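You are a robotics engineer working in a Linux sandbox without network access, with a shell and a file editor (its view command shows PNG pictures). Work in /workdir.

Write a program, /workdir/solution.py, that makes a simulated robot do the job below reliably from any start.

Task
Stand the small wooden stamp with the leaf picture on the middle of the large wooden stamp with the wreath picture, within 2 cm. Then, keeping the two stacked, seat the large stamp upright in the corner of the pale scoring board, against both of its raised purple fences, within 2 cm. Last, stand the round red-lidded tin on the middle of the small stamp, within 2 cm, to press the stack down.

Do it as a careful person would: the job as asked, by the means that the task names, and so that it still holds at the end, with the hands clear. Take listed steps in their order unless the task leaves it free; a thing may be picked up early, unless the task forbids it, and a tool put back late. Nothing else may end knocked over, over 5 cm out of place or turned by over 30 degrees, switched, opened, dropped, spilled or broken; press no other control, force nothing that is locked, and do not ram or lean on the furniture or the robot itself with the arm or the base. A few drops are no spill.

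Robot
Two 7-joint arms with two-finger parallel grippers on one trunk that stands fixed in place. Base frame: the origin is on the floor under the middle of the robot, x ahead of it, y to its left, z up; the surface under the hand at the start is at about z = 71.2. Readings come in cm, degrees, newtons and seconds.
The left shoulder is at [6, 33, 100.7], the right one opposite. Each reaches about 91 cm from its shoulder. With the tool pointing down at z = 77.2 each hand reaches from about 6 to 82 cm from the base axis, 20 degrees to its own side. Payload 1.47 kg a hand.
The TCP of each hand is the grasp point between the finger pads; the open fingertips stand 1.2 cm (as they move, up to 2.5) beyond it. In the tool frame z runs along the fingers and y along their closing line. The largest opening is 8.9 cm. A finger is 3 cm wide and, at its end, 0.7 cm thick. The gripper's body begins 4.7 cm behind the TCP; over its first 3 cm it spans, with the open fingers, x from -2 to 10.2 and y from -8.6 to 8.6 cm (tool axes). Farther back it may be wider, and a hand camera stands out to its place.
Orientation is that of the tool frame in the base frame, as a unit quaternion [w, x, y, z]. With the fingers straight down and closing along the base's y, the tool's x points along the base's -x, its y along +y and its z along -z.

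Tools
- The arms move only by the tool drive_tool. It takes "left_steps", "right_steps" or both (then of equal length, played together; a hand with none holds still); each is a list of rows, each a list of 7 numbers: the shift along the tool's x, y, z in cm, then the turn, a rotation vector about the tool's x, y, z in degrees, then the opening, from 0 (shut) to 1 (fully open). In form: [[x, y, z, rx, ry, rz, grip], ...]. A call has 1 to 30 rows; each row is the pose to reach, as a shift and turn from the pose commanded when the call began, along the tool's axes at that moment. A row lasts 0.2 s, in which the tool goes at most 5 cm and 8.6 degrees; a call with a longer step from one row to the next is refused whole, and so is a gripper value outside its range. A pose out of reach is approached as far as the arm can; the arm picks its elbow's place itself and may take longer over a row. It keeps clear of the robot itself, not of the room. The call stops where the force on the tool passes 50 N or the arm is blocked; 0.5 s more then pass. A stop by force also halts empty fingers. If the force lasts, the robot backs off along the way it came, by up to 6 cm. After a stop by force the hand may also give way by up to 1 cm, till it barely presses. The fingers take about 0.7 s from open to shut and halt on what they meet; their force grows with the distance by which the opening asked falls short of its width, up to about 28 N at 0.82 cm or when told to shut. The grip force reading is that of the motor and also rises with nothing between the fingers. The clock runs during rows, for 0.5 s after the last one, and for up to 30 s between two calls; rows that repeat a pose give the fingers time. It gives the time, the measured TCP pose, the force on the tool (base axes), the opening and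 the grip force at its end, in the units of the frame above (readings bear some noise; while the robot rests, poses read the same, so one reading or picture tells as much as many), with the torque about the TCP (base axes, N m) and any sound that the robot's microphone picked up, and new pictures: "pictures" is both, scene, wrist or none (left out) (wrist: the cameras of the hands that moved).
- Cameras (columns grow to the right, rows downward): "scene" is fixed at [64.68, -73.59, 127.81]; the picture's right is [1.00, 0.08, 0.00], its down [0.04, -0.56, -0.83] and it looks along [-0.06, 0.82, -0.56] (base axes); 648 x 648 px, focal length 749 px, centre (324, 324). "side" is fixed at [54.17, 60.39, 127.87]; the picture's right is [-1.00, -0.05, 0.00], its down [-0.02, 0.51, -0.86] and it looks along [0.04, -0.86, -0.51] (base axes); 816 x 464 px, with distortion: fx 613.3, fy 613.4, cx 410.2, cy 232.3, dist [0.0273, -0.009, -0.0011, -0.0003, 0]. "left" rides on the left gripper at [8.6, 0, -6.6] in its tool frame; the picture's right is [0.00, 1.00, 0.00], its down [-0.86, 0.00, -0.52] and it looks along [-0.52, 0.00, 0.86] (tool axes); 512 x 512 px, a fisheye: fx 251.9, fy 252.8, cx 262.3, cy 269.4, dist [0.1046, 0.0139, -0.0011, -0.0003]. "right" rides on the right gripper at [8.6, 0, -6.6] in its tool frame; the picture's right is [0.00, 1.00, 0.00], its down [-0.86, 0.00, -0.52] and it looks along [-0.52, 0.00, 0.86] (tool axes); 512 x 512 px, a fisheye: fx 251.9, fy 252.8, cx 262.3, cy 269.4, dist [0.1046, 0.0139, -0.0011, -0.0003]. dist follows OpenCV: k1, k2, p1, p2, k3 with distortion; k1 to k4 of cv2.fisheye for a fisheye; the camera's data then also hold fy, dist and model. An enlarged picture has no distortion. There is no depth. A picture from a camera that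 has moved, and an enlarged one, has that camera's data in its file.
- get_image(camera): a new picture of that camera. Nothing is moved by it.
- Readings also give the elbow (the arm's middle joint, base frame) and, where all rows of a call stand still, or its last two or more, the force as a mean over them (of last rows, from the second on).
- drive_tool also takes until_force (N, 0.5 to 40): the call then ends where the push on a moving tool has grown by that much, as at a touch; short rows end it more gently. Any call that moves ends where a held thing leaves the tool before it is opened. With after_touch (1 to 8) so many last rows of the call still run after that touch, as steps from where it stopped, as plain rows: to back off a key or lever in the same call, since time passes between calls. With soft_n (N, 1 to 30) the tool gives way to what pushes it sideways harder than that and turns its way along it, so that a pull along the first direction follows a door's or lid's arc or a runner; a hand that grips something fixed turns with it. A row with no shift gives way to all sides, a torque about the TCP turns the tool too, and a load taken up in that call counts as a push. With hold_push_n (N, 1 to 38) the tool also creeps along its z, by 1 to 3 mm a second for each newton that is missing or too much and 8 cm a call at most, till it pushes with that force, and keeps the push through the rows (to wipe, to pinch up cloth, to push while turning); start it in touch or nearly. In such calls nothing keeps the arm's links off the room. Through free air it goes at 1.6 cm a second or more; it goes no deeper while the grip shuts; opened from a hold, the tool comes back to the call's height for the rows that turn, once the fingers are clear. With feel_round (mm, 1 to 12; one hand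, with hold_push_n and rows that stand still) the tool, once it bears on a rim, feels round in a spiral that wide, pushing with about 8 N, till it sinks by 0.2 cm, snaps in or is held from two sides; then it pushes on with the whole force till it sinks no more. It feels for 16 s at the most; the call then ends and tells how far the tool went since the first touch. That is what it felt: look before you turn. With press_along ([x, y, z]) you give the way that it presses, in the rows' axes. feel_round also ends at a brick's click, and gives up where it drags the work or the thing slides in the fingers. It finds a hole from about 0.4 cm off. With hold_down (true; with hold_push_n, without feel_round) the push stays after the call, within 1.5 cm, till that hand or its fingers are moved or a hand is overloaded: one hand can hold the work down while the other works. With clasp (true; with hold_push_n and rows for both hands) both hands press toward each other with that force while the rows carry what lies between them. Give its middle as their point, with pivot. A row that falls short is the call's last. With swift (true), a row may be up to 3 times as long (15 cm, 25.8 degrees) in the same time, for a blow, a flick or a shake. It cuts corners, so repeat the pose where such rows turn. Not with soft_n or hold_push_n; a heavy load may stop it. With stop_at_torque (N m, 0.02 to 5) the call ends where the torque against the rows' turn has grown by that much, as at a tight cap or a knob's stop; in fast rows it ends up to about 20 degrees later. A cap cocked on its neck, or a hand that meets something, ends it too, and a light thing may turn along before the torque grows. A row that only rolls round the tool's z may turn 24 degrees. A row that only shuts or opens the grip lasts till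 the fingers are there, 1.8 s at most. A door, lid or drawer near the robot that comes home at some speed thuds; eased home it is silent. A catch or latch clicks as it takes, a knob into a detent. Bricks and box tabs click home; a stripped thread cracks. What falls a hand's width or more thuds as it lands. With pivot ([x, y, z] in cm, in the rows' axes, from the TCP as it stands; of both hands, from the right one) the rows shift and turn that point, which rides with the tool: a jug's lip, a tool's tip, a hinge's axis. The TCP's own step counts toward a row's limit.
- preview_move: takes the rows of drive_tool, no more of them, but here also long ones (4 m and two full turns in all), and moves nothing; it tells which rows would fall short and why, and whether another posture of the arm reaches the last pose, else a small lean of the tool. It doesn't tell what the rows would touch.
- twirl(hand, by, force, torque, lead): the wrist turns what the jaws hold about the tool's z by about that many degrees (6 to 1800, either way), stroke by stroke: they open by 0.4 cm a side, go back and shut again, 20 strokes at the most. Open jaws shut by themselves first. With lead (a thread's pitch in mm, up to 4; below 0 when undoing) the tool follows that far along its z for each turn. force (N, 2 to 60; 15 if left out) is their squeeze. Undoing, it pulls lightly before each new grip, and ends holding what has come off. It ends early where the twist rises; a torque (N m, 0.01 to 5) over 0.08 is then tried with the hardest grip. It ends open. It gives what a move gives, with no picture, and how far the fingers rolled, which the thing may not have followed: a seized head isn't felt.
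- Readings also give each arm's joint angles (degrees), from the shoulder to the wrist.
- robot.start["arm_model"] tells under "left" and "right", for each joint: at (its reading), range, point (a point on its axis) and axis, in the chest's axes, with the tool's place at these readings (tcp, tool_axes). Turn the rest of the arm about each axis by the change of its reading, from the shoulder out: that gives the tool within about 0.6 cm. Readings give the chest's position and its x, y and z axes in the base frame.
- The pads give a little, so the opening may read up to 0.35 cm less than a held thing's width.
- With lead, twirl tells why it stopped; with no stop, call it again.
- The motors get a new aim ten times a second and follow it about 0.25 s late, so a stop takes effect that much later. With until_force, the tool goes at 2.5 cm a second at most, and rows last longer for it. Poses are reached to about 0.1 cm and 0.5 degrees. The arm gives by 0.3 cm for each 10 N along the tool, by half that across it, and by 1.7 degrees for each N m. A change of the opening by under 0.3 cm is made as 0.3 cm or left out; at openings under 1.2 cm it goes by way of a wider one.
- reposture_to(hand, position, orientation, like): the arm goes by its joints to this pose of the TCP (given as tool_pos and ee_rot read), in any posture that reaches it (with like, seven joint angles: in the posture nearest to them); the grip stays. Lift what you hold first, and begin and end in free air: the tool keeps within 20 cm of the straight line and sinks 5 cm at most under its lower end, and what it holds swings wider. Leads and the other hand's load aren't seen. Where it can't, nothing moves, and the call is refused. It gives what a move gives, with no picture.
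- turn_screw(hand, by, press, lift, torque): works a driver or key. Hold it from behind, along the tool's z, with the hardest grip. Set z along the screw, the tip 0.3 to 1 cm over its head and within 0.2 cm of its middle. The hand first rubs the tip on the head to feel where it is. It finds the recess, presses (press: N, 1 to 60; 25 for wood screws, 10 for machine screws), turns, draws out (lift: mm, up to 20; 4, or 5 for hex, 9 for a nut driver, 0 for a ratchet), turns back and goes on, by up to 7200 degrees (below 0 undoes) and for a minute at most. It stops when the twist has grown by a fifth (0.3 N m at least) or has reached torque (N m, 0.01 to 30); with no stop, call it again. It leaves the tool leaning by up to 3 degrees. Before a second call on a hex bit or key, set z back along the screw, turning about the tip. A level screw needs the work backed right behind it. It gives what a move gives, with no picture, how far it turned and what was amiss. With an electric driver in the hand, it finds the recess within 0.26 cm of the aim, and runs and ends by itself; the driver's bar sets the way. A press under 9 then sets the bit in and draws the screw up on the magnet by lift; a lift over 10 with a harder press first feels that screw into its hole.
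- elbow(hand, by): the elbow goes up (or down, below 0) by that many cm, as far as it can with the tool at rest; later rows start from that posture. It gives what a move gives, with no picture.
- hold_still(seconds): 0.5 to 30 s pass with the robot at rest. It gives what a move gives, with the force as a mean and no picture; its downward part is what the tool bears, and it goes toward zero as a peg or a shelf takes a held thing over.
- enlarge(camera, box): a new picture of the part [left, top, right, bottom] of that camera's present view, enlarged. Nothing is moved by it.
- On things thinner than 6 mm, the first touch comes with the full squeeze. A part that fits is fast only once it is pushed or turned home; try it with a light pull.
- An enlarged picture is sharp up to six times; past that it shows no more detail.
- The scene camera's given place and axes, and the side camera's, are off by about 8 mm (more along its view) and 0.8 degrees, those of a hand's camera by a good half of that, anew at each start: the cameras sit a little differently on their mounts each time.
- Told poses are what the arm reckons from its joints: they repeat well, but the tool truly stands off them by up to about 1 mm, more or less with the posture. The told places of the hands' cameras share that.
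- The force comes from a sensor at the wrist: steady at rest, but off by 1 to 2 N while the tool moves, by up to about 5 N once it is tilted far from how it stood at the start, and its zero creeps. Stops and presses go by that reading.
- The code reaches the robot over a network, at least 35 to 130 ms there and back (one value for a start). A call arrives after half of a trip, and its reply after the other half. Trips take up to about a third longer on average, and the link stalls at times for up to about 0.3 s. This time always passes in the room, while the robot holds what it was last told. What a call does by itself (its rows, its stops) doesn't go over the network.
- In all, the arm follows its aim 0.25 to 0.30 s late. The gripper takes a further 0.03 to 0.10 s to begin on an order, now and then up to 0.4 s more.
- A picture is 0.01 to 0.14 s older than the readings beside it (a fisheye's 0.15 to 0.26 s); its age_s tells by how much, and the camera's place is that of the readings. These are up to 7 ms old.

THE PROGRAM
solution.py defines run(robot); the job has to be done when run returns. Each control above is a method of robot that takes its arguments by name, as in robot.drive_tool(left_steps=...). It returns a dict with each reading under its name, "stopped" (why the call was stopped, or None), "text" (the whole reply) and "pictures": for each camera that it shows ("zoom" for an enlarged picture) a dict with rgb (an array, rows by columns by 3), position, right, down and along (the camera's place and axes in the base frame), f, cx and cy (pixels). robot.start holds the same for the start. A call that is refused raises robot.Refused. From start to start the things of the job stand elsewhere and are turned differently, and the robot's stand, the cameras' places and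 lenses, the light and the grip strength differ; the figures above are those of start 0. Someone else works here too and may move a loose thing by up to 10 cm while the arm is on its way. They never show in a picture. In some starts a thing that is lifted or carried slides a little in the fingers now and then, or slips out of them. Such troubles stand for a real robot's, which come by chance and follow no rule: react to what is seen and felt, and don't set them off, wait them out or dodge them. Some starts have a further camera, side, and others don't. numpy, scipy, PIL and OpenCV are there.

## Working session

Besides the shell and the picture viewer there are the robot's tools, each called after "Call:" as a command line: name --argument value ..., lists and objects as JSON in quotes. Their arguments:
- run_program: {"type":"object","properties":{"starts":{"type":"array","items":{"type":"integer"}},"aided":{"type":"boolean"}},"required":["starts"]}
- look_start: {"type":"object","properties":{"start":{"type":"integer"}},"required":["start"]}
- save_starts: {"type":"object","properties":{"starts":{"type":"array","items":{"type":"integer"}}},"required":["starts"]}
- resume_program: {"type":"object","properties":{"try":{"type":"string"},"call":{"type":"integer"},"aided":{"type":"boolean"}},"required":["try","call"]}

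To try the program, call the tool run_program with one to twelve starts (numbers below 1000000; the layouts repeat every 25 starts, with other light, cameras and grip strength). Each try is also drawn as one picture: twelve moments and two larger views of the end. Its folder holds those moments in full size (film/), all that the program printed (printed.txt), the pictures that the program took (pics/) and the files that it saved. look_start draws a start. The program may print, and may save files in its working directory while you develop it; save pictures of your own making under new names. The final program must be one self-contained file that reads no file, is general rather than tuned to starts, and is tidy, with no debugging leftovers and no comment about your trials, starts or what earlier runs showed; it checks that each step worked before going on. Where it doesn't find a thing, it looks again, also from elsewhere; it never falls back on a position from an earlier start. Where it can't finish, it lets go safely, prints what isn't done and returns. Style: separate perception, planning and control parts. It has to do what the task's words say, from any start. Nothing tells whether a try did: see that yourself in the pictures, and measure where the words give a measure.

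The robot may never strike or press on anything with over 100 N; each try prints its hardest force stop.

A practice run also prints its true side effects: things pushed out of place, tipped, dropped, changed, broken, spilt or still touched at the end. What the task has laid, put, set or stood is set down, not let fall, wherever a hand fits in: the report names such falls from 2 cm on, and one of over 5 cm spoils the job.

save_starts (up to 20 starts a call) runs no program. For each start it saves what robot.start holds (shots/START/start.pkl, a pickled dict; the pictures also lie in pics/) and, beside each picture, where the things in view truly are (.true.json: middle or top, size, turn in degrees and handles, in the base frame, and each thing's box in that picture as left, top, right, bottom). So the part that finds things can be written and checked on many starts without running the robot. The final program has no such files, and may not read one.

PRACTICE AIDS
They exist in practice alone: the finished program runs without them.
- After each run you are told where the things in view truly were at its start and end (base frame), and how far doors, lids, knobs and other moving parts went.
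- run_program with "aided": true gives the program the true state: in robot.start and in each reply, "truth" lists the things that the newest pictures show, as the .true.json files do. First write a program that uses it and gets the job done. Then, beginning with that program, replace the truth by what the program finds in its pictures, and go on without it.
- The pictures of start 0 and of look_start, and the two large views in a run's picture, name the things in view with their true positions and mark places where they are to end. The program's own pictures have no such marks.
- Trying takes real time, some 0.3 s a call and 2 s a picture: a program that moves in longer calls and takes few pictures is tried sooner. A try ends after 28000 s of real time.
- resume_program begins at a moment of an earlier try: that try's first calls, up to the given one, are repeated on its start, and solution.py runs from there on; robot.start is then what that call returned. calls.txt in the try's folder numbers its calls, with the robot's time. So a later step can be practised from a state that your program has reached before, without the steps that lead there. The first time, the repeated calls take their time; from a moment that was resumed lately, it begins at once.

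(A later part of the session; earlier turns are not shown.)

```bash
cd /workdir; python dev/summ.py runs/010_start*; grep -n -B6 -A8 "left the tool" runs/010_start6/trace.txt | cut -c1-220; echo; grep -n -A12 PLAN runs/010_start7/trace.txt | head -22 | cut -c1-220
```

```text
010_start11 76 calls; L-W [0.0, -0.1, -0.0] W-seat [-0.0, 0.1, 0.1] T-L [0.0, 0.1, -0.0] dB [0.3, 0.3] el 97 lR 30>30 6>48; wR 55>55 48>0; tR 50>50 18>23 rep1 cov0.99,0.97
010_start4 75 calls; L-W [0.1, 0.0, -0.0] W-seat [0.1, 0.1, 0.1] T-L [-0.1, 0.1, -0.0] dB [0.2, 0.1] el 97 lR 30>30 48>40; wR 55>55 40>-0; tR 55>55 16>23 rep1 cov0.99,0.99
010_start6 91 calls; L-W [-0.1, -0.4, -0.0] W-seat [-0.0, 0.1, 0.1] T-L [-0.2, -0.1, -0.0] dB [0.2, 0.2] el 113 lR 30>30 38>47; lR 30>30 41>47; wR 30>30 47>0; tR 30>30 6>27 rep1 cov0.96,0.83
      > Setback: stopped in row 7 (right hand): the held thing left the tool; the commanded pose is now the measured one.
010_start7 93 calls; L-W [0.1, -0.1, -0.0] W-seat [0.1, 0.0, 0.1] T-L [0.1, 0.2, -0.0] dB [0.2, 0.3] el 106 lR 30>30 28>8; lR 30>30 28>8; wR 35>35 9>-0; tR 30>30 6>21 rep1 cov1.00,0.96
      > Setback: the fingers did not take the leaf stamp.
010_start8 78 calls; L-W [0.0, 0.0, -0.0] W-seat [0.1, 0.1, 0.1] T-L [0.1, 0.1, -0.0] dB [0.2, 0.2] el 96 lR 45>45 24>29; wR 30>30 29>0; tR 30>30 15>23 rep2 cov0.99,0.99
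14-19 pick_up>travel>move t=36.0 r p=[57.08, 10.09, 80.76] o=8.89 g=0.0 F=[0.2, 0.2, -0.1] q=[19, 39, 20, 104, -47, 12, 38] el=[26, -24, 120] 
15-   look 20 pick_up>confirm>look: scor [69.7, -5.0, 71.8] e=[-0.1, -0.0, -0.0] y=-0 | wrea [55.3, -0.7, 72.4] e=[-0.0, 0.0, 0.0] y=-0 | leaf [57.5, 10.5, 72.4] e=[-0.0, 0.0, 0.0] y=0
16-21 pick_up>move t=38.1 r p=[57.05, 10.19, 80.76] o=5.4 g=0.2 F=[0.2, -0.1, -0.1] q=[19, 39, 20, 104, -47, 12, 37] el=[26, -24, 120] 
17-22 pick_up>feel t=41.4 r p=[57.03, 10.18, 74.83] o=5.4 g=0.0 F=[0.2, -0.1, 0.0] q=[26, 46, 11, 102, -52, 6, 44] el=[28, -21, 118] 
18-   look 23 pick_up>confirm>look: leaf [57.5, 10.5, 72.4] e=[-0.0, -0.0, 0.0] y=0
19-24 pick_up>set_opening t=44.5 r p=[57.02, 10.17, 74.83] o=3.61 g=22.2 F=[0.2, -0.1, 0.1] q=[26, 46, 11, 102, -52, 6, 44] el=[28, -21, 118] 
20:25 bring_over_goal>carry>move t=46.5 r p=[55.3, 6.43, 79.24] o=2.7 g=0.0 F=[0.2, 0.2, 0.0] q=[18, 35, 16, 113, -50, 6, 38] el=[25, -25, 122] stopped in row 7 (right hand): the held thing left the tool; the commanded p
21-26 free_hand>let_go>set_opening t=48.0 r p=[55.34, 6.4, 79.24] o=5.4 g=0.0 F=[0.1, 0.2, -0.4] q=[18, 35, 16, 113, -50, 6, 38] el=[26, -25, 122] 
22-27 free_hand>let_go>rise_to>move t=50.1 r p=[55.28, 6.38, 85.24] o=5.4 g=0.1 F=[0.3, -0.1, -0.1] q=[10, 28, 27, 114, -42, 13, 29] el=[23, -28, 124] 
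23-29 review>look_down>travel>move t=53.7 r p=[57.79, -27.4, 84.92] o=8.89 g=0.0 F=[-0.1, 0.2, 0.1] q=[-16, 10, 17, 140, -32, 0, 26] el=[16, -34, 129] 
24-   look 30 review>look_down>look: scor [69.8, -4.9, 71.8] e=[0.0, 0.1, 0.0] y=0 | wrea [55.3, -0.7, 72.4] e=[-0.0, 0.0, 0.0] y=-0 | tin [61.8, -27.0, 73.0] e=[-0.0, 0.0, 0.0] y=0
25-32 review>look_down>travel>move t=58.5 r p=[52.49, 4.17, 87.91] o=8.89 g=0.0 F=[0.1, -0.2, 0.2] q=[4, 20, 33, 123, -37, 12, 28] el=[20, -29, 127] 
26-   look 33 review>look_down>look: scor [69.8, -5.0, 71.8] e=[-0.0, -0.0, -0.0] y=0 | wrea [55.3, -0.7, 72.4] e=[0.0, -0.0, 0.0] y=-0 | leaf [57.6, 8.4, 72.4] e=[-0.0, 0.0, 0.0] y=-1
27-   PLAN leaf right 30>30 h 41>47 to [54.9, -1.1, 77.2]
28-35 pick_up>travel>move t=62.1 r p=[57.16, 8.0, 80.78] o=8.89 g=0.0 F=[-0.1, -0.2, 0.2] q=[14, 38, 23, 108, -45, 11, 30] el=[27, -26, 121] 

13:   PLAN leaf right 30>30 h 28>8 to [63.9, -7.5, 77.2]
14-19 pick_up>travel>move t=33.3 r p=[68.4, 5.85, 80.84] o=8.87 g=0.1 F=[0.1, 0.1, 0.0] q=[19, 48, 15, 86, -34, 19, 28] el=[29, -24, 116] 
15-   look 20 pick_up>confirm>look: scor [78.3, -10.0, 71.8] e=[-0.1, -0.0, -0.0] y=-0 | leaf [68.8, 6.3, 72.4] e=[-0.0, 0.0, 0.0] y=-0
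16-21 pick_up>move t=35.9 r p=[68.25, 6.14, 80.85] o=5.4 g=0.1 F=[0.0, -0.2, 0.2] q=[20, 48, 14, 86, -34, 19, 29] el=[29, -23, 117] 
17-22 pick_up>feel t=39.4 r p=[68.38, 6.08, 74.75] o=5.4 g=0.1 F=[0.1, -0.2, 0.2] q=[22, 55, 11, 84, -35, 14, 30] el=[31, -22, 113] 
18-   look 23 pick_up>confirm>look: 
19-24 pick_up>set_opening t=41.8 r p=[68.38, 6.07, 74.76] o=2.68 g=0.0 F=[0.0, -0.2, 0.2] q=[22, 55, 11, 84, -35, 14, 30] el=[31, -22, 113] 
20-25 free_hand>let_go>set_opening t=43.4 r p=[68.38, 6.08, 74.76] o=5.4 g=0.0 F=[0.0, -0.2, 0.2] q=[22, 55, 11, 84, -35, 14, 30] el=[31, -22, 113] 
21-26 free_hand>let_go>rise_to>move t=45.4 r p=[68.33, 6.06, 80.77] o=5.4 g=0.1 F=[-0.1, -0.2, 0.1] q=[20, 48, 15, 86, -33, 19, 27] el=[29, -23, 116] 
22-28 review>look_down>travel>move t=48.5 r p=[77.18, -25.44, 84.87] o=8.87 g=0.0 F=[0.0, 0.0, -0.3] q=[-9, 40, 16, 94, -26, 19, 18] el=[29, -35, 120] 
23-   look 29 review>look_down>look: scor [78.6, -10.0, 71.8] e=[0.2, -0.0, -0.0] y=-0 | tin [81.3, -25.0, 73.0] e=[0.0, -0.0, 0.0] y=0
24-31 review>look_down>travel>move t=53.0 r p=[65.24, 4.25, 83.55] o=8.87 g=0.0 F=[-0.1, 0.0, 0.0] q=[14, 40, 20, 98, -34, 17, 24] el=[28, -26, 120] 
25-   look 32 review>look_down>look: scor [78.3, -9.9, 71.8] e=[-0.1, 0.1, -0.0] y=-0 | leaf [62.7, 7.1, 72.4] e=[-0.0, 0.2, 0.0] y=-0
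--
28:   PLAN leaf right 30>30 h 28>8 to [63.9, -7.4, 77.2]
29-37 pick_up>travel>move t=59.9 r p=[62.27, 6.73, 80.82] o=8.87 g=0.0 F=[0.0, -0.1, -0.1] q=[25, 40, 10, 100, -36, 13, 36] el=[26, -23, 120] 
30-   look 38 pick_up>confirm>look: scor [78.4, -9.9, 71.8] e=[-0.0, 0.1, 0.0] y=-0 | wrea [64.3, -7.3, 72.4] e=[-0.1, 0.1, 0.0] y=0 | leaf [62.7, 7.1, 72.4] e=[-0.0, 0.2, 0.0] y=-0
31-39 pick_up>move t=62.3 r p=[62.18, 6.82, 80.76] o=5.4 g=0.0 F=[-0.1, -0.1, -0.1] q=[25, 40, 10, 100, -36, 13, 35] el=[26, -23, 120] 
32-40 pick_up>feel t=65.5 r p=[62.21, 6.92, 74.89] o=5.4 g=0.1 F=[-0.3, 0.0, 0.0] q=[28, 47, 5, 97, -42, 7, 42] el=[28, -21, 117] 
33-   look 41 pick_up>confirm>look: leaf [62.7, 7.0, 72.4] e=[0.0, 0.1, 0.0] y=-0
34-42 pick_up>set_opening t=68.3 r p=[62.21, 6.91, 74.91] o=3.6 g=22.5 F=[-0.1, 0.0, 0.2] q=[28, 47, 5, 97, -42, 7, 42] el=[28, -21, 117] 
35-43 bring_over_goal>carry>move t=72.7 r p=[55.83, -8.56, 76.97] o=3.6 g=22.3 F=[-0.1, -0.1, -0.4] q=[48, 29, -28, 128, -49, -5, 69] el=[20, -21, 124] 
```

Call:
run_program --starts '[15,16,17,18,19,20,21,22,23,24]' --aided true

```text
start 15: the program ran to its end; ended at 203 s after 108 calls; force stops 0; side effects: none; picture: runs/011_start15/film.png
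truly, at the start (base frame, cm): leaf stamp middle [66.1, 2.5, 72.4], turned -113.0 degrees; wreath stamp middle [59.7, -11.3, 72.4], turned 75.0 degrees; scoring board face top [75.0, -14.2, 72.4], turned -90.0 degrees; sealed brads tin middle [50.7, -25.2, 73.0], turned 164.0 degrees; sealed ink pad middle [75.0, 10.8, 72.1], turned -90.0 degrees; middle desk unit top drawer middle [58.4, 45.5, 60.3], slid to 0.0 (shut 0.0, open 31.3); scoring board middle [75.0, -14.2, 72.0], turned -90.0 degrees
truly, at the end (base frame, cm): leaf stamp middle [83.8, -7.9, 76.1], turned 173.0 degrees; wreath stamp middle [83.8, -8.0, 73.7], turned 84.0 degrees; scoring board face top [79.8, -13.3, 72.4], turned -96.0 degrees; sealed brads tin middle [83.9, -7.9, 79.1], turned -177.0 degrees; scoring board middle [79.8, -13.3, 72.0], turned -96.0 degrees; sealed ink pad middle [75.0, 10.8, 72.1], turned -90.0 degrees; felt pen middle [111.2, -17.9, 100.8], turned -88.0 degrees; felt pen middle [111.2, -20.1, 100.8], turned 147.0 degrees; felt pen middle [112.4, -18.5, 100.8], turned 154.0 degrees; felt pen middle [111.2, -22.0, 100.8], turned 142.0 degrees; jute pouch middle [113.5, -1.1, 102.4], turned -90.0 degrees; felt pen middle [111.2, -23.6, 101.2], turned -111.0 degrees; felt pen middle [113.8, -18.6, 100.8], turned 50.0 degrees; jute pouch middle [113.5, -20.8, 102.0], turned -90.0 degrees
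truly, parts that move: middle desk unit top drawer slides from 0 (shut) to 313 (open) mm: 0 at the start, 0 to 0 on the way, 0 at the end
Setback: the leaf stamp is not where it was.
Setback: the stack is no longer in the corner.
All three steps are done.

start 16: the program ran to its end; ended at 145 s after 76 calls; force stops 0; side effects: none; picture: runs/011_start16/film.png
truly, at the start (base frame, cm): leaf stamp middle [67.1, 7.2, 72.4], turned -102.0 degrees; wreath stamp middle [56.1, -2.1, 72.4], turned -4.0 degrees; scoring board face top [75.0, -11.8, 72.4], turned -90.0 degrees; sealed brads tin middle [80.3, -26.6, 73.0], turned -173.0 degrees; scoring board middle [75.0, -11.8, 72.0], turned -90.0 degrees; sealed ink pad middle [75.0, 13.2, 72.1], turned -90.0 degrees; thick leather planner middle [68.5, -52.5, 75.4], turned -93.0 degrees; thin leather planner middle [67.0, -53.0, 72.5], turned -91.0 degrees
truly, at the end (base frame, cm): leaf stamp middle [78.9, -6.0, 76.1], turned 180.0 degrees; wreath stamp middle [78.7, -6.0, 73.7], turned 0.0 degrees; scoring board face top [75.3, -11.7, 72.4], turned -90.0 degrees; sealed brads tin middle [79.0, -5.9, 79.1], turned -172.0 degrees; scoring board middle [75.3, -11.7, 72.0], turned -90.0 degrees; sealed ink pad middle [75.0, 13.2, 72.1], turned -90.0 degrees; jute pouch middle [113.5, -1.1, 102.4], turned -90.0 degrees; middle desk unit top drawer middle [58.4, 45.5, 60.3], slid to 0.0 (shut 0.0, open 31.3); jute pouch middle [113.5, -20.8, 102.0], turned -90.0 degrees
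truly, parts that move: middle desk unit top drawer slides from 0 (shut) to 313 (open) mm: 0 at the start, 0 to 0 on the way, 0 at the end
All three steps are done.

start 17: the program ran to its end; ended at 293 s after 174 calls; force stops 0; side effects: none; picture: runs/011_start17/film.png
truly, at the start (base frame, cm): leaf stamp middle [69.5, 9.6, 72.4], turned 95.0 degrees; wreath stamp middle [62.5, 7.6, 72.4], turned 49.0 degrees; scoring board face top [76.2, -5.0, 72.4], turned -90.0 degrees; sealed brads tin middle [52.3, -17.9, 73.0], turned 60.0 degrees; scoring board middle [76.2, -5.0, 72.0], turned -90.0 degrees; thick leather planner middle [73.5, -52.5, 75.4], turned -93.0 degrees; thin leather planner middle [72.0, -53.0, 72.5], turned -91.0 degrees; sealed ink pad middle [76.2, 20.0, 72.1], turned -90.0 degrees
truly, at the end (base frame, cm): leaf stamp middle [79.8, 0.8, 76.1], turned 90.0 degrees; wreath stamp middle [79.8, 0.9, 73.7], turned 0.0 degrees; scoring board face top [76.5, -4.8, 72.4], turned -90.0 degrees; sealed brads tin middle [80.1, 1.0, 79.1], turned 71.0 degrees; scoring board middle [76.5, -4.8, 72.0], turned -90.0 degrees; sealed ink pad middle [76.2, 20.0, 72.1], turned -90.0 degrees; middle desk unit top drawer middle [63.4, 45.5, 60.3], slid to 0.0 (shut 0.0, open 31.3)
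truly, parts that move: middle desk unit top drawer slides from 0 (shut) to 313 (open) mm: 0 at the start, 0 to 0 on the way, 0 at the end; middle desk unit second drawer slides from 0 (shut) to 313 (open) mm: 0 at the start, 0 to 0 on the way, 0 at the end
Setback: stopped in row 13 (right hand): the held thing left the tool; the commanded pose is now the measured one.
Putting the leaf stamp aside.
Putting the wreath stamp aside.
All three steps are done.

start 18: the program ran to its end; ended at 144 s after 75 calls; force stops 0; side effects: none; picture: runs/011_start18/film.png
truly, at the start (base frame, cm): leaf stamp middle [56.0, 3.1, 72.4], turned -41.0 degrees; wreath stamp middle [60.9, -16.3, 72.4], turned 128.0 degrees; scoring board face top [75.0, -12.4, 72.4], turned -90.0 degrees; sealed brads tin middle [50.9, -24.8, 73.0], turned -93.0 degrees; sealed ink pad middle [75.0, 12.6, 72.1], turned -90.0 degrees; thick leather planner middle [68.5, -52.5, 75.4], turned -93.0 degrees; thin leather planner middle [67.0, -53.0, 72.5], turned -91.0 degrees; scoring board middle [75.0, -12.4, 72.0], turned -90.0 degrees
truly, at the end (base frame, cm): leaf stamp middle [78.6, -6.6, 76.1], turned -90.0 degrees; wreath stamp middle [78.6, -6.7, 73.7], turned 90.0 degrees; scoring board face top [75.2, -12.3, 72.4], turned -90.0 degrees; sealed brads tin middle [78.7, -6.5, 79.1], turned -85.0 degrees; scoring board middle [75.2, -12.3, 72.0], turned -90.0 degrees; sealed ink pad middle [75.0, 12.6, 72.1], turned -90.0 degrees; felt pen middle [111.2, -20.1, 100.8], turned 147.0 degrees; felt pen middle [111.2, -22.0, 100.8], turned 142.0 degrees; felt pen middle [111.2, -23.6, 101.2], turned -111.0 degrees; felt pen middle [112.5, -22.3, 101.2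], turned -12.0 degrees; jute pouch middle [113.5, -20.8, 102.0], turned -90.0 degrees; felt pen middle [112.1, -24.3, 100.8], turned 179.0 degrees
All three steps are done.

start 19: the program ran to its end; ended at 161 s after 85 calls; force stops 0; side effects: none; picture: runs/011_start19/film.png
truly, at the start (base frame, cm): leaf stamp middle [53.5, 6.4, 72.4], turned 127.0 degrees; wreath stamp middle [64.9, 2.4, 72.4], turned -17.0 degrees; scoring board face top [78.3, -5.0, 72.4], turned -90.0 degrees; sealed brads tin middle [72.6, -20.5, 73.0], turned -160.0 degrees
truly, at the end (base frame, cm): leaf stamp middle [82.0, 0.7, 76.1], turned 90.0 degrees; wreath stamp middle [82.1, 0.7, 73.7], turned -90.0 degrees; scoring board face top [78.7, -4.9, 72.4], turned -91.0 degrees; sealed brads tin middle [82.1, 0.8, 79.1], turned -128.0 degrees; scoring board middle [78.7, -4.9, 72.0], turned -91.0 degrees; sealed ink pad middle [78.3, 20.0, 72.1], turned -90.0 degrees; jute pouch middle [113.5, -1.1, 102.4], turned -90.0 degrees; felt pen middle [111.2, -17.9, 100.8], turned -88.0 degrees; felt pen middle [111.2, -20.1, 100.8], turned 147.0 degrees; felt pen middle [112.4, -18.5, 100.8], turned 154.0 degrees; felt pen middle [111.2, -22.0, 100.8], turned 142.0 degrees; felt pen middle [113.8, -18.6, 100.8], turned 50.0 degrees; middle desk unit top drawer middle [58.4, 45.5, 60.3], slid to 0.0 (shut 0.0, open 31.3); felt pen middle [111.2, -23.6, 101.2], turned -111.0 degrees; jute pouch middle [113.5, -20.8, 102.0], turned -90.0 degrees; felt pen middle [112.5, -22.3, 101.2], turned -12.0 degrees
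truly, parts that move: middle desk unit top drawer slides from 0 (shut) to 313 (open) mm: 0 at the start, 0 to 0 on the way, 0 at the end
Setback: the tin is not where it was.
All three steps are done.

start 20: the program ran to its end; ended at 158 s after 88 calls; force stops 0; side effects: none; picture: runs/011_start20/film.png
truly, at the start (base frame, cm): leaf stamp middle [57.4, 3.9, 72.4], turned 37.0 degrees; wreath stamp middle [58.9, -3.0, 72.4], turned -159.0 degrees; scoring board face top [70.2, -10.0, 72.4], turned -90.0 degrees; sealed brads tin middle [47.8, -16.1, 73.0], turned 35.0 degrees; scoring board middle [70.2, -10.0, 72.0], turned -90.0 degrees; sealed ink pad middle [70.2, 15.0, 72.1], turned -90.0 degrees; thick leather planner middle [68.5, -57.5, 75.4], turned -93.0 degrees; thin leather planner middle [67.0, -58.0, 72.5], turned -91.0 degrees
truly, at the end (base frame, cm): leaf stamp middle [73.7, -4.2, 76.1], turned 0.0 degrees; wreath stamp middle [73.8, -4.2, 73.7], turned 180.0 degrees; scoring board face top [70.4, -9.9, 72.4], turned -90.0 degrees; sealed brads tin middle [73.8, -4.2, 79.1], turned 36.0 degrees; scoring board middle [70.4, -9.9, 72.0], turned -90.0 degrees; sealed ink pad middle [70.2, 15.0, 72.1], turned -90.0 degrees
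Setback: the leaf stamp is not where it was.
All three steps are done.

start 21: the program ran to its end; ended at 156 s after 85 calls; force stops 0; side effects: none; picture: runs/011_start21/film.png
truly, at the start (base frame, cm): leaf stamp middle [70.2, 10.6, 72.4], turned -110.0 degrees; wreath stamp middle [61.9, -2.2, 72.4], turned -149.0 degrees; scoring board face top [77.0, -5.0, 72.4], turned -90.0 degrees; sealed brads tin middle [50.4, -10.1, 73.0], turned 14.0 degrees; sealed ink pad middle [77.0, 20.0, 72.1], turned -90.0 degrees
truly, at the end (base frame, cm): leaf stamp middle [80.6, 1.1, 76.1], turned -180.0 degrees; wreath stamp middle [80.6, 1.2, 73.7], turned 180.0 degrees; scoring board face top [77.2, -4.5, 72.4], turned -90.0 degrees; sealed brads tin middle [80.6, 1.1, 79.1], turned 46.0 degrees; scoring board middle [77.2, -4.5, 72.0], turned -90.0 degrees; sealed ink pad middle [77.0, 20.0, 72.1], turned -90.0 degrees; middle desk unit top drawer middle [63.4, 45.5, 60.3], slid to 0.0 (shut 0.0, open 31.3)
truly, parts that move: middle desk unit top drawer slides from 0 (shut) to 313 (open) mm: 0 at the start, 0 to 0 on the way, 0 at the end; middle desk unit second drawer slides from 0 (shut) to 313 (open) mm: 0 at the start, 0 to 0 on the way, 0 at the end
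Setback: the tin is not where it was.
All three steps are done.

start 22: the program ran to its end; ended at 145 s after 75 calls; force stops 0; side effects: none; picture: runs/011_start22/film.png
truly, at the start (base frame, cm): leaf stamp middle [55.6, 0.7, 72.4], turned -105.0 degrees; wreath stamp middle [54.0, -12.7, 72.4], turned -65.0 degrees; scoring board face top [75.0, -13.6, 72.4], turned -90.0 degrees; sealed brads tin middle [45.5, -19.3, 73.0], turned 83.0 degrees; scoring board middle [75.0, -13.6, 72.0], turned -90.0 degrees; thick leather planner middle [68.5, -52.5, 75.4], turned -93.0 degrees; thin leather planner middle [67.0, -53.0, 72.5], turned -91.0 degrees; sealed ink pad middle [75.0, 11.4, 72.1], turned -90.0 degrees
truly, at the end (base frame, cm): leaf stamp middle [78.8, -7.6, 76.1], turned -180.0 degrees; wreath stamp middle [78.7, -7.7, 73.7], turned -90.0 degrees; scoring board face top [75.3, -13.4, 72.4], turned -90.0 degrees; sealed brads tin middle [78.9, -7.6, 79.1], turned 83.0 degrees; scoring board middle [75.3, -13.4, 72.0], turned -90.0 degrees; sealed ink pad middle [75.0, 11.4, 72.1], turned -90.0 degrees; middle desk unit top drawer middle [58.4, 45.5, 60.3], slid to 0.0 (shut 0.0, open 31.3)
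truly, parts that move: middle desk unit top drawer slides from 0 (shut) to 313 (open) mm: 0 at the start, 0 to 0 on the way, 0 at the end
All three steps are done.

start 23: the program ran to its end; ended at 166 s after 85 calls; force stops 0; side effects: none; picture: runs/011_start23/film.png
truly, at the start (base frame, cm): leaf stamp middle [56.6, 4.2, 72.4], turned 159.0 degrees; wreath stamp middle [54.9, -6.6, 72.4], turned -9.0 degrees; scoring board face top [69.8, -10.0, 72.4], turned -90.0 degrees; sealed brads tin middle [66.7, -27.6, 73.0], turned 137.0 degrees; thick leather planner middle [68.5, -57.5, 75.4], turned -93.0 degrees; sealed ink pad middle [69.8, 15.0, 72.1], turned -90.0 degrees; thin leather planner middle [67.0, -58.0, 72.5], turned -91.0 degrees; scoring board middle [69.8, -10.0, 72.0], turned -90.0 degrees
truly, at the end (base frame, cm): leaf stamp middle [73.4, -4.0, 76.1], turned 90.0 degrees; wreath stamp middle [73.5, -4.1, 73.7], turned 0.0 degrees; scoring board face top [70.1, -9.8, 72.4], turned -90.0 degrees; sealed brads tin middle [73.6, -3.9, 79.1], turned 157.0 degrees; scoring board middle [70.1, -9.8, 72.0], turned -90.0 degrees; sealed ink pad middle [69.8, 15.0, 72.1], turned -90.0 degrees
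Setback: the tin is not where it was.
All three steps are done.

start 24: the program ran to its end; ended at 140 s after 75 calls; force stops 0; side effects: none; picture: runs/011_start24/film.png
truly, at the start (base frame, cm): leaf stamp middle [54.6, 5.0, 72.4], turned 128.0 degrees; wreath stamp middle [52.5, -4.3, 72.4], turned 37.0 degrees; scoring board face top [78.3, -10.0, 72.4], turned -90.0 degrees; sealed brads tin middle [58.8, -27.9, 73.0], turned 144.0 degrees
truly, at the end (base frame, cm): leaf stamp middle [82.1, -4.0, 76.1], turned 91.0 degrees; wreath stamp middle [81.8, -4.1, 73.7], turned 0.0 degrees; scoring board face top [78.5, -9.8, 72.4], turned -90.0 degrees; sealed brads tin middle [82.2, -3.9, 79.1], turned 159.0 degrees; scoring board middle [78.5, -9.8, 72.0], turned -90.0 degrees; sealed ink pad middle [78.3, 15.0, 72.1], turned -90.0 degrees; middle desk unit top drawer middle [58.4, 40.5, 60.3], slid to 0.0 (shut 0.0, open 31.3)
truly, parts that move: middle desk unit top drawer slides from 0 (shut) to 313 (open) mm: 0 at the start, 0 to 0 on the way, 0 at the end
All three steps are done.
```

```bash
cd /workdir; python dev/summ.py runs/011_start*
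```

```text
011_start15 108 calls; L-W [0.0, 0.1, -0.0] W-seat [0.7, -0.3, 0.1] T-L [0.1, 0.0, -0.0] dB [4.8, 0.9] el 105 lR 30>30 67>-15; lR 30>30 59>-15; wR 30>30 -13>0; tR 30>30 10>19; tR 30>30 18>18 rep1 cov0.96,0.99,1.00
      > Setback: the leaf stamp is not where it was.
      > Setback: the stack is no longer in the corner.
011_start16 76 calls; L-W [0.2, 0.0, -0.0] W-seat [0.1, 0.1, 0.1] T-L [0.1, 0.1, -0.0] dB [0.3, 0.1] el 109 lR 30>30 78>-4; wR 30>30 -4>0; tR 25>25 20>20 rep1 cov0.95,0.97
      BAD look 17 use>survey>pictures_from  tin [78.4, -26.7, 75.4] e=[-1.9, -0.1, 2.5] y=0 BAD
011_start17 174 calls; L-W [0.0, -0.1, -0.0] W-seat [-0.0, 0.1, 0.1] T-L [0.3, 0.2, -0.0] dB [0.3, 0.2] el 104 lR 30>30 7>49; wR 35>35 49>0; lR 45>35 28>28; wR 30>5 24>37; lR 30>30 28>37; wR 35>35 37>0; tR 30>30 18>25 rep1 cov0.91,1.00,0.95
      > Setback: stopped in row 13 (right hand): the held thing left the tool; the commanded pose is now the measured one.
      > Putting the leaf stamp aside.
      > Putting the wreath stamp aside.
       TOPPLED leaf stamp ([64.7, 2.6, 75.1], -62, 12) truth (array([64.9,  2.8, 74.9]), 122.0, 27)
       TOPPLED wreath stamp ([66.4, 3.9, 73.2], -66, 24) truth (array([66.5,  4. , 73.2]), 27.0, 28)
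011_start18 75 calls; L-W [0.0, 0.1, -0.0] W-seat [0.1, 0.0, 0.1] T-L [0.1, 0.1, -0.0] dB [0.2, 0.1] el 112 lR 30>30 49>38; wR 30>30 38>0; tR 30>30 10>20 rep1 cov0.93,0.98
011_start19 85 calls; L-W [-0.1, 0.0, -0.0] W-seat [0.1, 0.0, 0.1] T-L [0.1, 0.1, -0.0] dB [0.4, 0.1] el 104 lR 30>30 36>73; wR 40>40 73>-0; tR 40>40 10>24; tR 40>40 4>24 rep1 cov0.99,0.98,0.98 T[-1.3, -1.6, 0.0]
      > Setback: the tin is not where it was.
      BAD look 60 pick_up>confirm>look  tin [70.7, -26.2, 73.0] e=[1.6, 2.4, -0.0] y=0 BAD
011_start20 88 calls; L-W [-0.1, 0.0, -0.0] W-seat [0.1, 0.1, 0.1] T-L [0.1, 0.0, -0.0] dB [0.2, 0.1] el 114 lR 30>30 37>21; lR 30>30 47>21; wR 30>30 21>0; tR 30>30 22>23 rep1 cov1.00,0.98
      > Setback: the leaf stamp is not where it was.
011_start21 85 calls; L-W [0.0, -0.1, -0.0] W-seat [0.1, 0.1, 0.1] T-L [0.0, 0.0, -0.0] dB [0.2, 0.5] el 102 lR 30>30 70>31; wR 35>35 31>0; tR 35>35 12>25; tR 35>35 -7>24 rep1 cov0.98,0.99,0.98
      > Setback: the tin is not where it was.
011_start22 75 calls; L-W [0.1, 0.1, -0.0] W-seat [0.1, 0.1, 0.1] T-L [0.1, 0.0, -0.0] dB [0.3, 0.2] el 110 lR 30>30 75>25; wR 30>30 25>0; tR 30>30 19>19 rep1 cov0.95,0.99
011_start23 85 calls; L-W [-0.1, 0.1, -0.0] W-seat [0.1, 0.1, 0.1] T-L [0.2, 0.1, -0.0] dB [0.3, 0.2] el 114 lR 30>30 69>-9; wR 30>30 -9>0; tR 30>30 5>23; tR 30>30 2>23 rep1 cov0.90,0.91,0.91
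      > Setback: the tin is not where it was.
011_start24 75 calls; L-W [0.3, 0.1, -0.0] W-seat [-0.0, 0.1, 0.1] T-L [0.1, 0.1, -0.0] dB [0.2, 0.2] el 107 lR 30>30 38>37; wR 35>35 37>0; tR 30>30 6>21 rep1 cov0.87,0.90
```

```bash
cd /workdir; grep -n -A200 "stack is no\|PLAN tin" runs/011_start15/trace.txt | cut -c1-200 | head -50
```

```text
64:   PLAN tin right 30>30 h 10>19 to [78.4, -8.5, 80.5]
65-72 pick_up>travel>move t=134.9 r p=[50.19, -25.33, 81.19] o=8.87 g=0.1 F=[0.1, -0.2, 0.1] q=[-108, -14, 130, 142, 102, 3, -85] el=[13, -24, 128] 
66-   look 73 pick_up>confirm>look: tin [50.5, -25.1, 73.0] e=[-0.2, 0.1, 0.0] y=0
67-74 pick_up>move t=137.5 r p=[50.32, -25.13, 81.19] o=8.01 g=0.1 F=[0.2, -0.1, 0.1] q=[-107, -15, 129, 142, 104, 4, -88] el=[13, -24, 128] 
68-75 pick_up>feel t=141.2 r p=[50.33, -25.16, 74.46] o=8.01 g=0.1 F=[0.1, 0.0, 0.3] q=[-109, -33, 130, 138, 126, 17, -100] el=[16, -16, 124] 
69-   look 76 pick_up>confirm>look: tin [50.5, -25.2, 73.0] e=[-0.2, 0.0, 0.0] y=0
70-77 pick_up>set_opening t=144.0 r p=[50.33, -25.16, 74.48] o=6.15 g=27.5 F=[0.2, 0.1, 0.4] q=[-109, -33, 130, 138, 126, 17, -100] el=[16, -17, 124] 
71-78 bring_over_goal>carry>move t=149.6 r p=[70.7, -11.07, 77.9] o=6.0 g=23.3 F=[-0.3, 0.0, -0.5] q=[-123, -54, 137, 96, 78, 25, -51] el=[23, -13, 115] 
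72-   look 79 bring_over_goal>check_load>look: scor [79.6, -13.2, 71.8] e=[-0.2, 0.1, 0.0] y=-0 | leaf [83.7, -7.9, 76.0] e=[-0.1, 0.0, -0.1] y=0 | tin [69.7, -11.4, 74.3] e=[-0.2, 0.0, 0.1] y=0
73-80 free_hand>leave_on_free_spot>carry>move t=153.6 r p=[64.05, -14.62, 78.86] o=6.0 g=23.8 F=[0.3, 0.0, -0.4] q=[-118, -42, 136, 113, 83, 19, -60] el=[20, -15, 120] 
74-81 free_hand>leave_on_free_spot>set_down>move t=154.6 r p=[63.97, -14.71, 78.83] o=6.0 g=23.6 F=[0.2, 0.1, -0.3] q=[-118, -42, 137, 114, 84, 18, -61] el=[20, -15, 120] 
75-82 free_hand>leave_on_free_spot>set_down>feel t=159.4 r p=[64.0, -14.66, 76.75] o=6.0 g=23.3 F=[0.2, 0.1, 0.7] q=[-120, -44, 140, 112, 88, 18, -65] el=[21, -14, 119] stopped in row 21 (right hand):
76-83 free_hand>let_go>set_opening t=160.8 r p=[64.0, -14.66, 76.75] o=8.01 g=0.0 F=[0.1, -0.2, 0.2] q=[-120, -44, 140, 112, 88, 18, -65] el=[21, -14, 119] 
77-84 free_hand>let_go>rise_to>move t=162.8 r p=[63.96, -14.69, 82.76] o=8.01 g=0.0 F=[0.2, 0.0, -0.1] q=[-113, -38, 131, 116, 75, 21, -54] el=[18, -16, 122] 
78-86 review>look_down>travel>move t=164.1 r p=[59.09, -16.22, 85.0] o=8.87 g=0.2 F=[0.3, 0.0, 0.1] q=[-105, -27, 126, 127, 71, 16, -54] el=[14, -19, 126] 
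79-   look 87 review>look_down>look: scor [79.6, -13.1, 71.8] e=[-0.2, 0.2, -0.0] y=-0 | leaf [83.7, -7.9, 76.0] e=[-0.1, 0.0, -0.1] y=0 | tin [63.0, -14.9, 73.0] e=[-0.2, 0.1, 0.0] y=0
80-89 review>look_down>travel>move t=168.3 r p=[79.81, -9.19, 87.13] o=8.87 g=0.1 F=[0.1, 0.0, 0.0] q=[-132, -61, 129, 69, 61, 43, -29] el=[27, -15, 112] 
81-   COVERED 1.00
82-   look 90 review>look_down>look: scor [79.6, -13.2, 71.8] e=[-0.2, 0.1, -0.0] y=-0 | wrea [83.6, -7.8, 73.6] e=[-0.2, 0.2, -0.1] y=-1 | leaf [83.6, -7.8, 76.0] e=[-0.2, 0.1, -0.1] y=0
83:   PLAN tin right 30>30 h 18>18 to [83.4, -7.9, 80.5]
84-92 pick_up>travel>move t=172.8 r p=[62.72, -14.92, 81.18] o=8.87 g=0.1 F=[0.1, 0.0, 0.0] q=[-115, -37, 135, 118, 79, 18, -58] el=[18, -16, 122] 
85-   look 93 pick_up>confirm>look: scor [79.6, -13.2, 71.8] e=[-0.2, 0.1, -0.0] y=-0 | leaf [83.7, -7.8, 76.0] e=[-0.1, 0.1, -0.1] y=0 | tin [63.0, -15.0, 73.0] e=[-0.2, 0.0, 0.0] y=0
86-94 pick_up>move t=175.4 r p=[62.91, -15.09, 81.18] o=8.01 g=0.1 F=[0.0, 0.2, 0.0] q=[-115, -37, 135, 117, 79, 18, -58] el=[18, -16, 122] 
87-95 pick_up>feel t=179.1 r p=[62.74, -15.0, 74.49] o=8.01 g=0.1 F=[0.1, 0.0, 0.1] q=[-121, -45, 142, 113, 96, 16, -72] el=[21, -14, 118] 
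88-   look 96 pick_up>confirm>look: scor [79.7, -13.2, 71.8] e=[-0.1, 0.1, -0.0] y=-0 | tin [62.9, -15.0, 73.0] e=[-0.3, -0.0, 0.0] y=0
89-97 pick_up>set_opening t=182.6 r p=[62.73, -15.01, 74.5] o=6.0 g=21.9 F=[0.3, -0.1, 0.0] q=[-121, -45, 142, 113, 96, 16, -72] el=[21, -14, 118] 
90-98 bring_over_goal>carry>move t=186.2 r p=[75.93, -10.32, 77.82] o=6.0 g=22.1 F=[0.3, -0.2, -0.5] q=[-128, -62, 135, 82, 72, 31, -41] el=[26, -14, 111] 
91-   look 99 bring_over_goal>check_load>look: scor [79.6, -13.3, 71.8] e=[-0.2, 0.0, -0.0] y=-0 | leaf [83.7, -7.9, 76.0] e=[-0.1, 0.0, -0.1] y=0 | tin [76.2, -10.3, 76.4] e=[-0.2, 0.0, -0.0] y=0
92-100 bring_over_goal>carry>move t=190.4 r p=[83.36, -7.94, 82.65] o=6.0 g=21.9 F=[0.0, 0.0, -0.8] q=[-140, -73, 130, 51, 61, 44, -23] el=[31, -18, 106] 
93-   look 101 bring_over_goal>check_load>look: tin [83.6, -7.9, 81.2] e=[-0.2, -0.1, 0.0] y=0
94-102 set_down>move t=192.5 r p=[83.42, -7.99, 82.67] o=6.0 g=21.7 F=[0.1, 0.1, -0.6] q=[-141, -73, 131, 50, 61, 44, -23] el=[31, -18, 106] 
95-103 set_down>feel t=197.5 r p=[83.41, -7.93, 80.59] o=6.0 g=21.6 F=[0.2, 0.0, 0.6] q=[-141, -75, 131, 50, 62, 43, -23] el=[31, -18, 105] stopped in row 22 (right hand): the force on the tool change
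96-104 let_go>set_opening t=199.1 r p=[83.41, -7.93, 80.6] o=8.01 g=0.1 F=[0.1, 0.1, 0.0] q=[-141, -75, 131, 50, 62, 43, -23] el=[31, -18, 105] 
97-105 let_go>rise_to>move t=201.1 r p=[83.45, -7.97, 86.61] o=8.01 g=0.0 F=[0.0, -0.1, 0.0] q=[-140, -70, 128, 50, 60, 48, -21] el=[31, -18, 107] 
98-107 review>look_down>travel>move t=202.6 r p=[79.7, -9.19, 90.91] o=8.87 g=0.0 F=[0.4, -0.2, -0.4] q=[-131, -59, 125, 68, 61, 47, -28] el=[27, -16, 113] 
99-   look 108 review>look_down>look: scor [79.7, -13.4, 71.8] e=[-0.1, -0.1, -0.0] y=0 | tin [83.7, -7.9, 79.0] e=[-0.2, -0.0, -0.0] y=0
```

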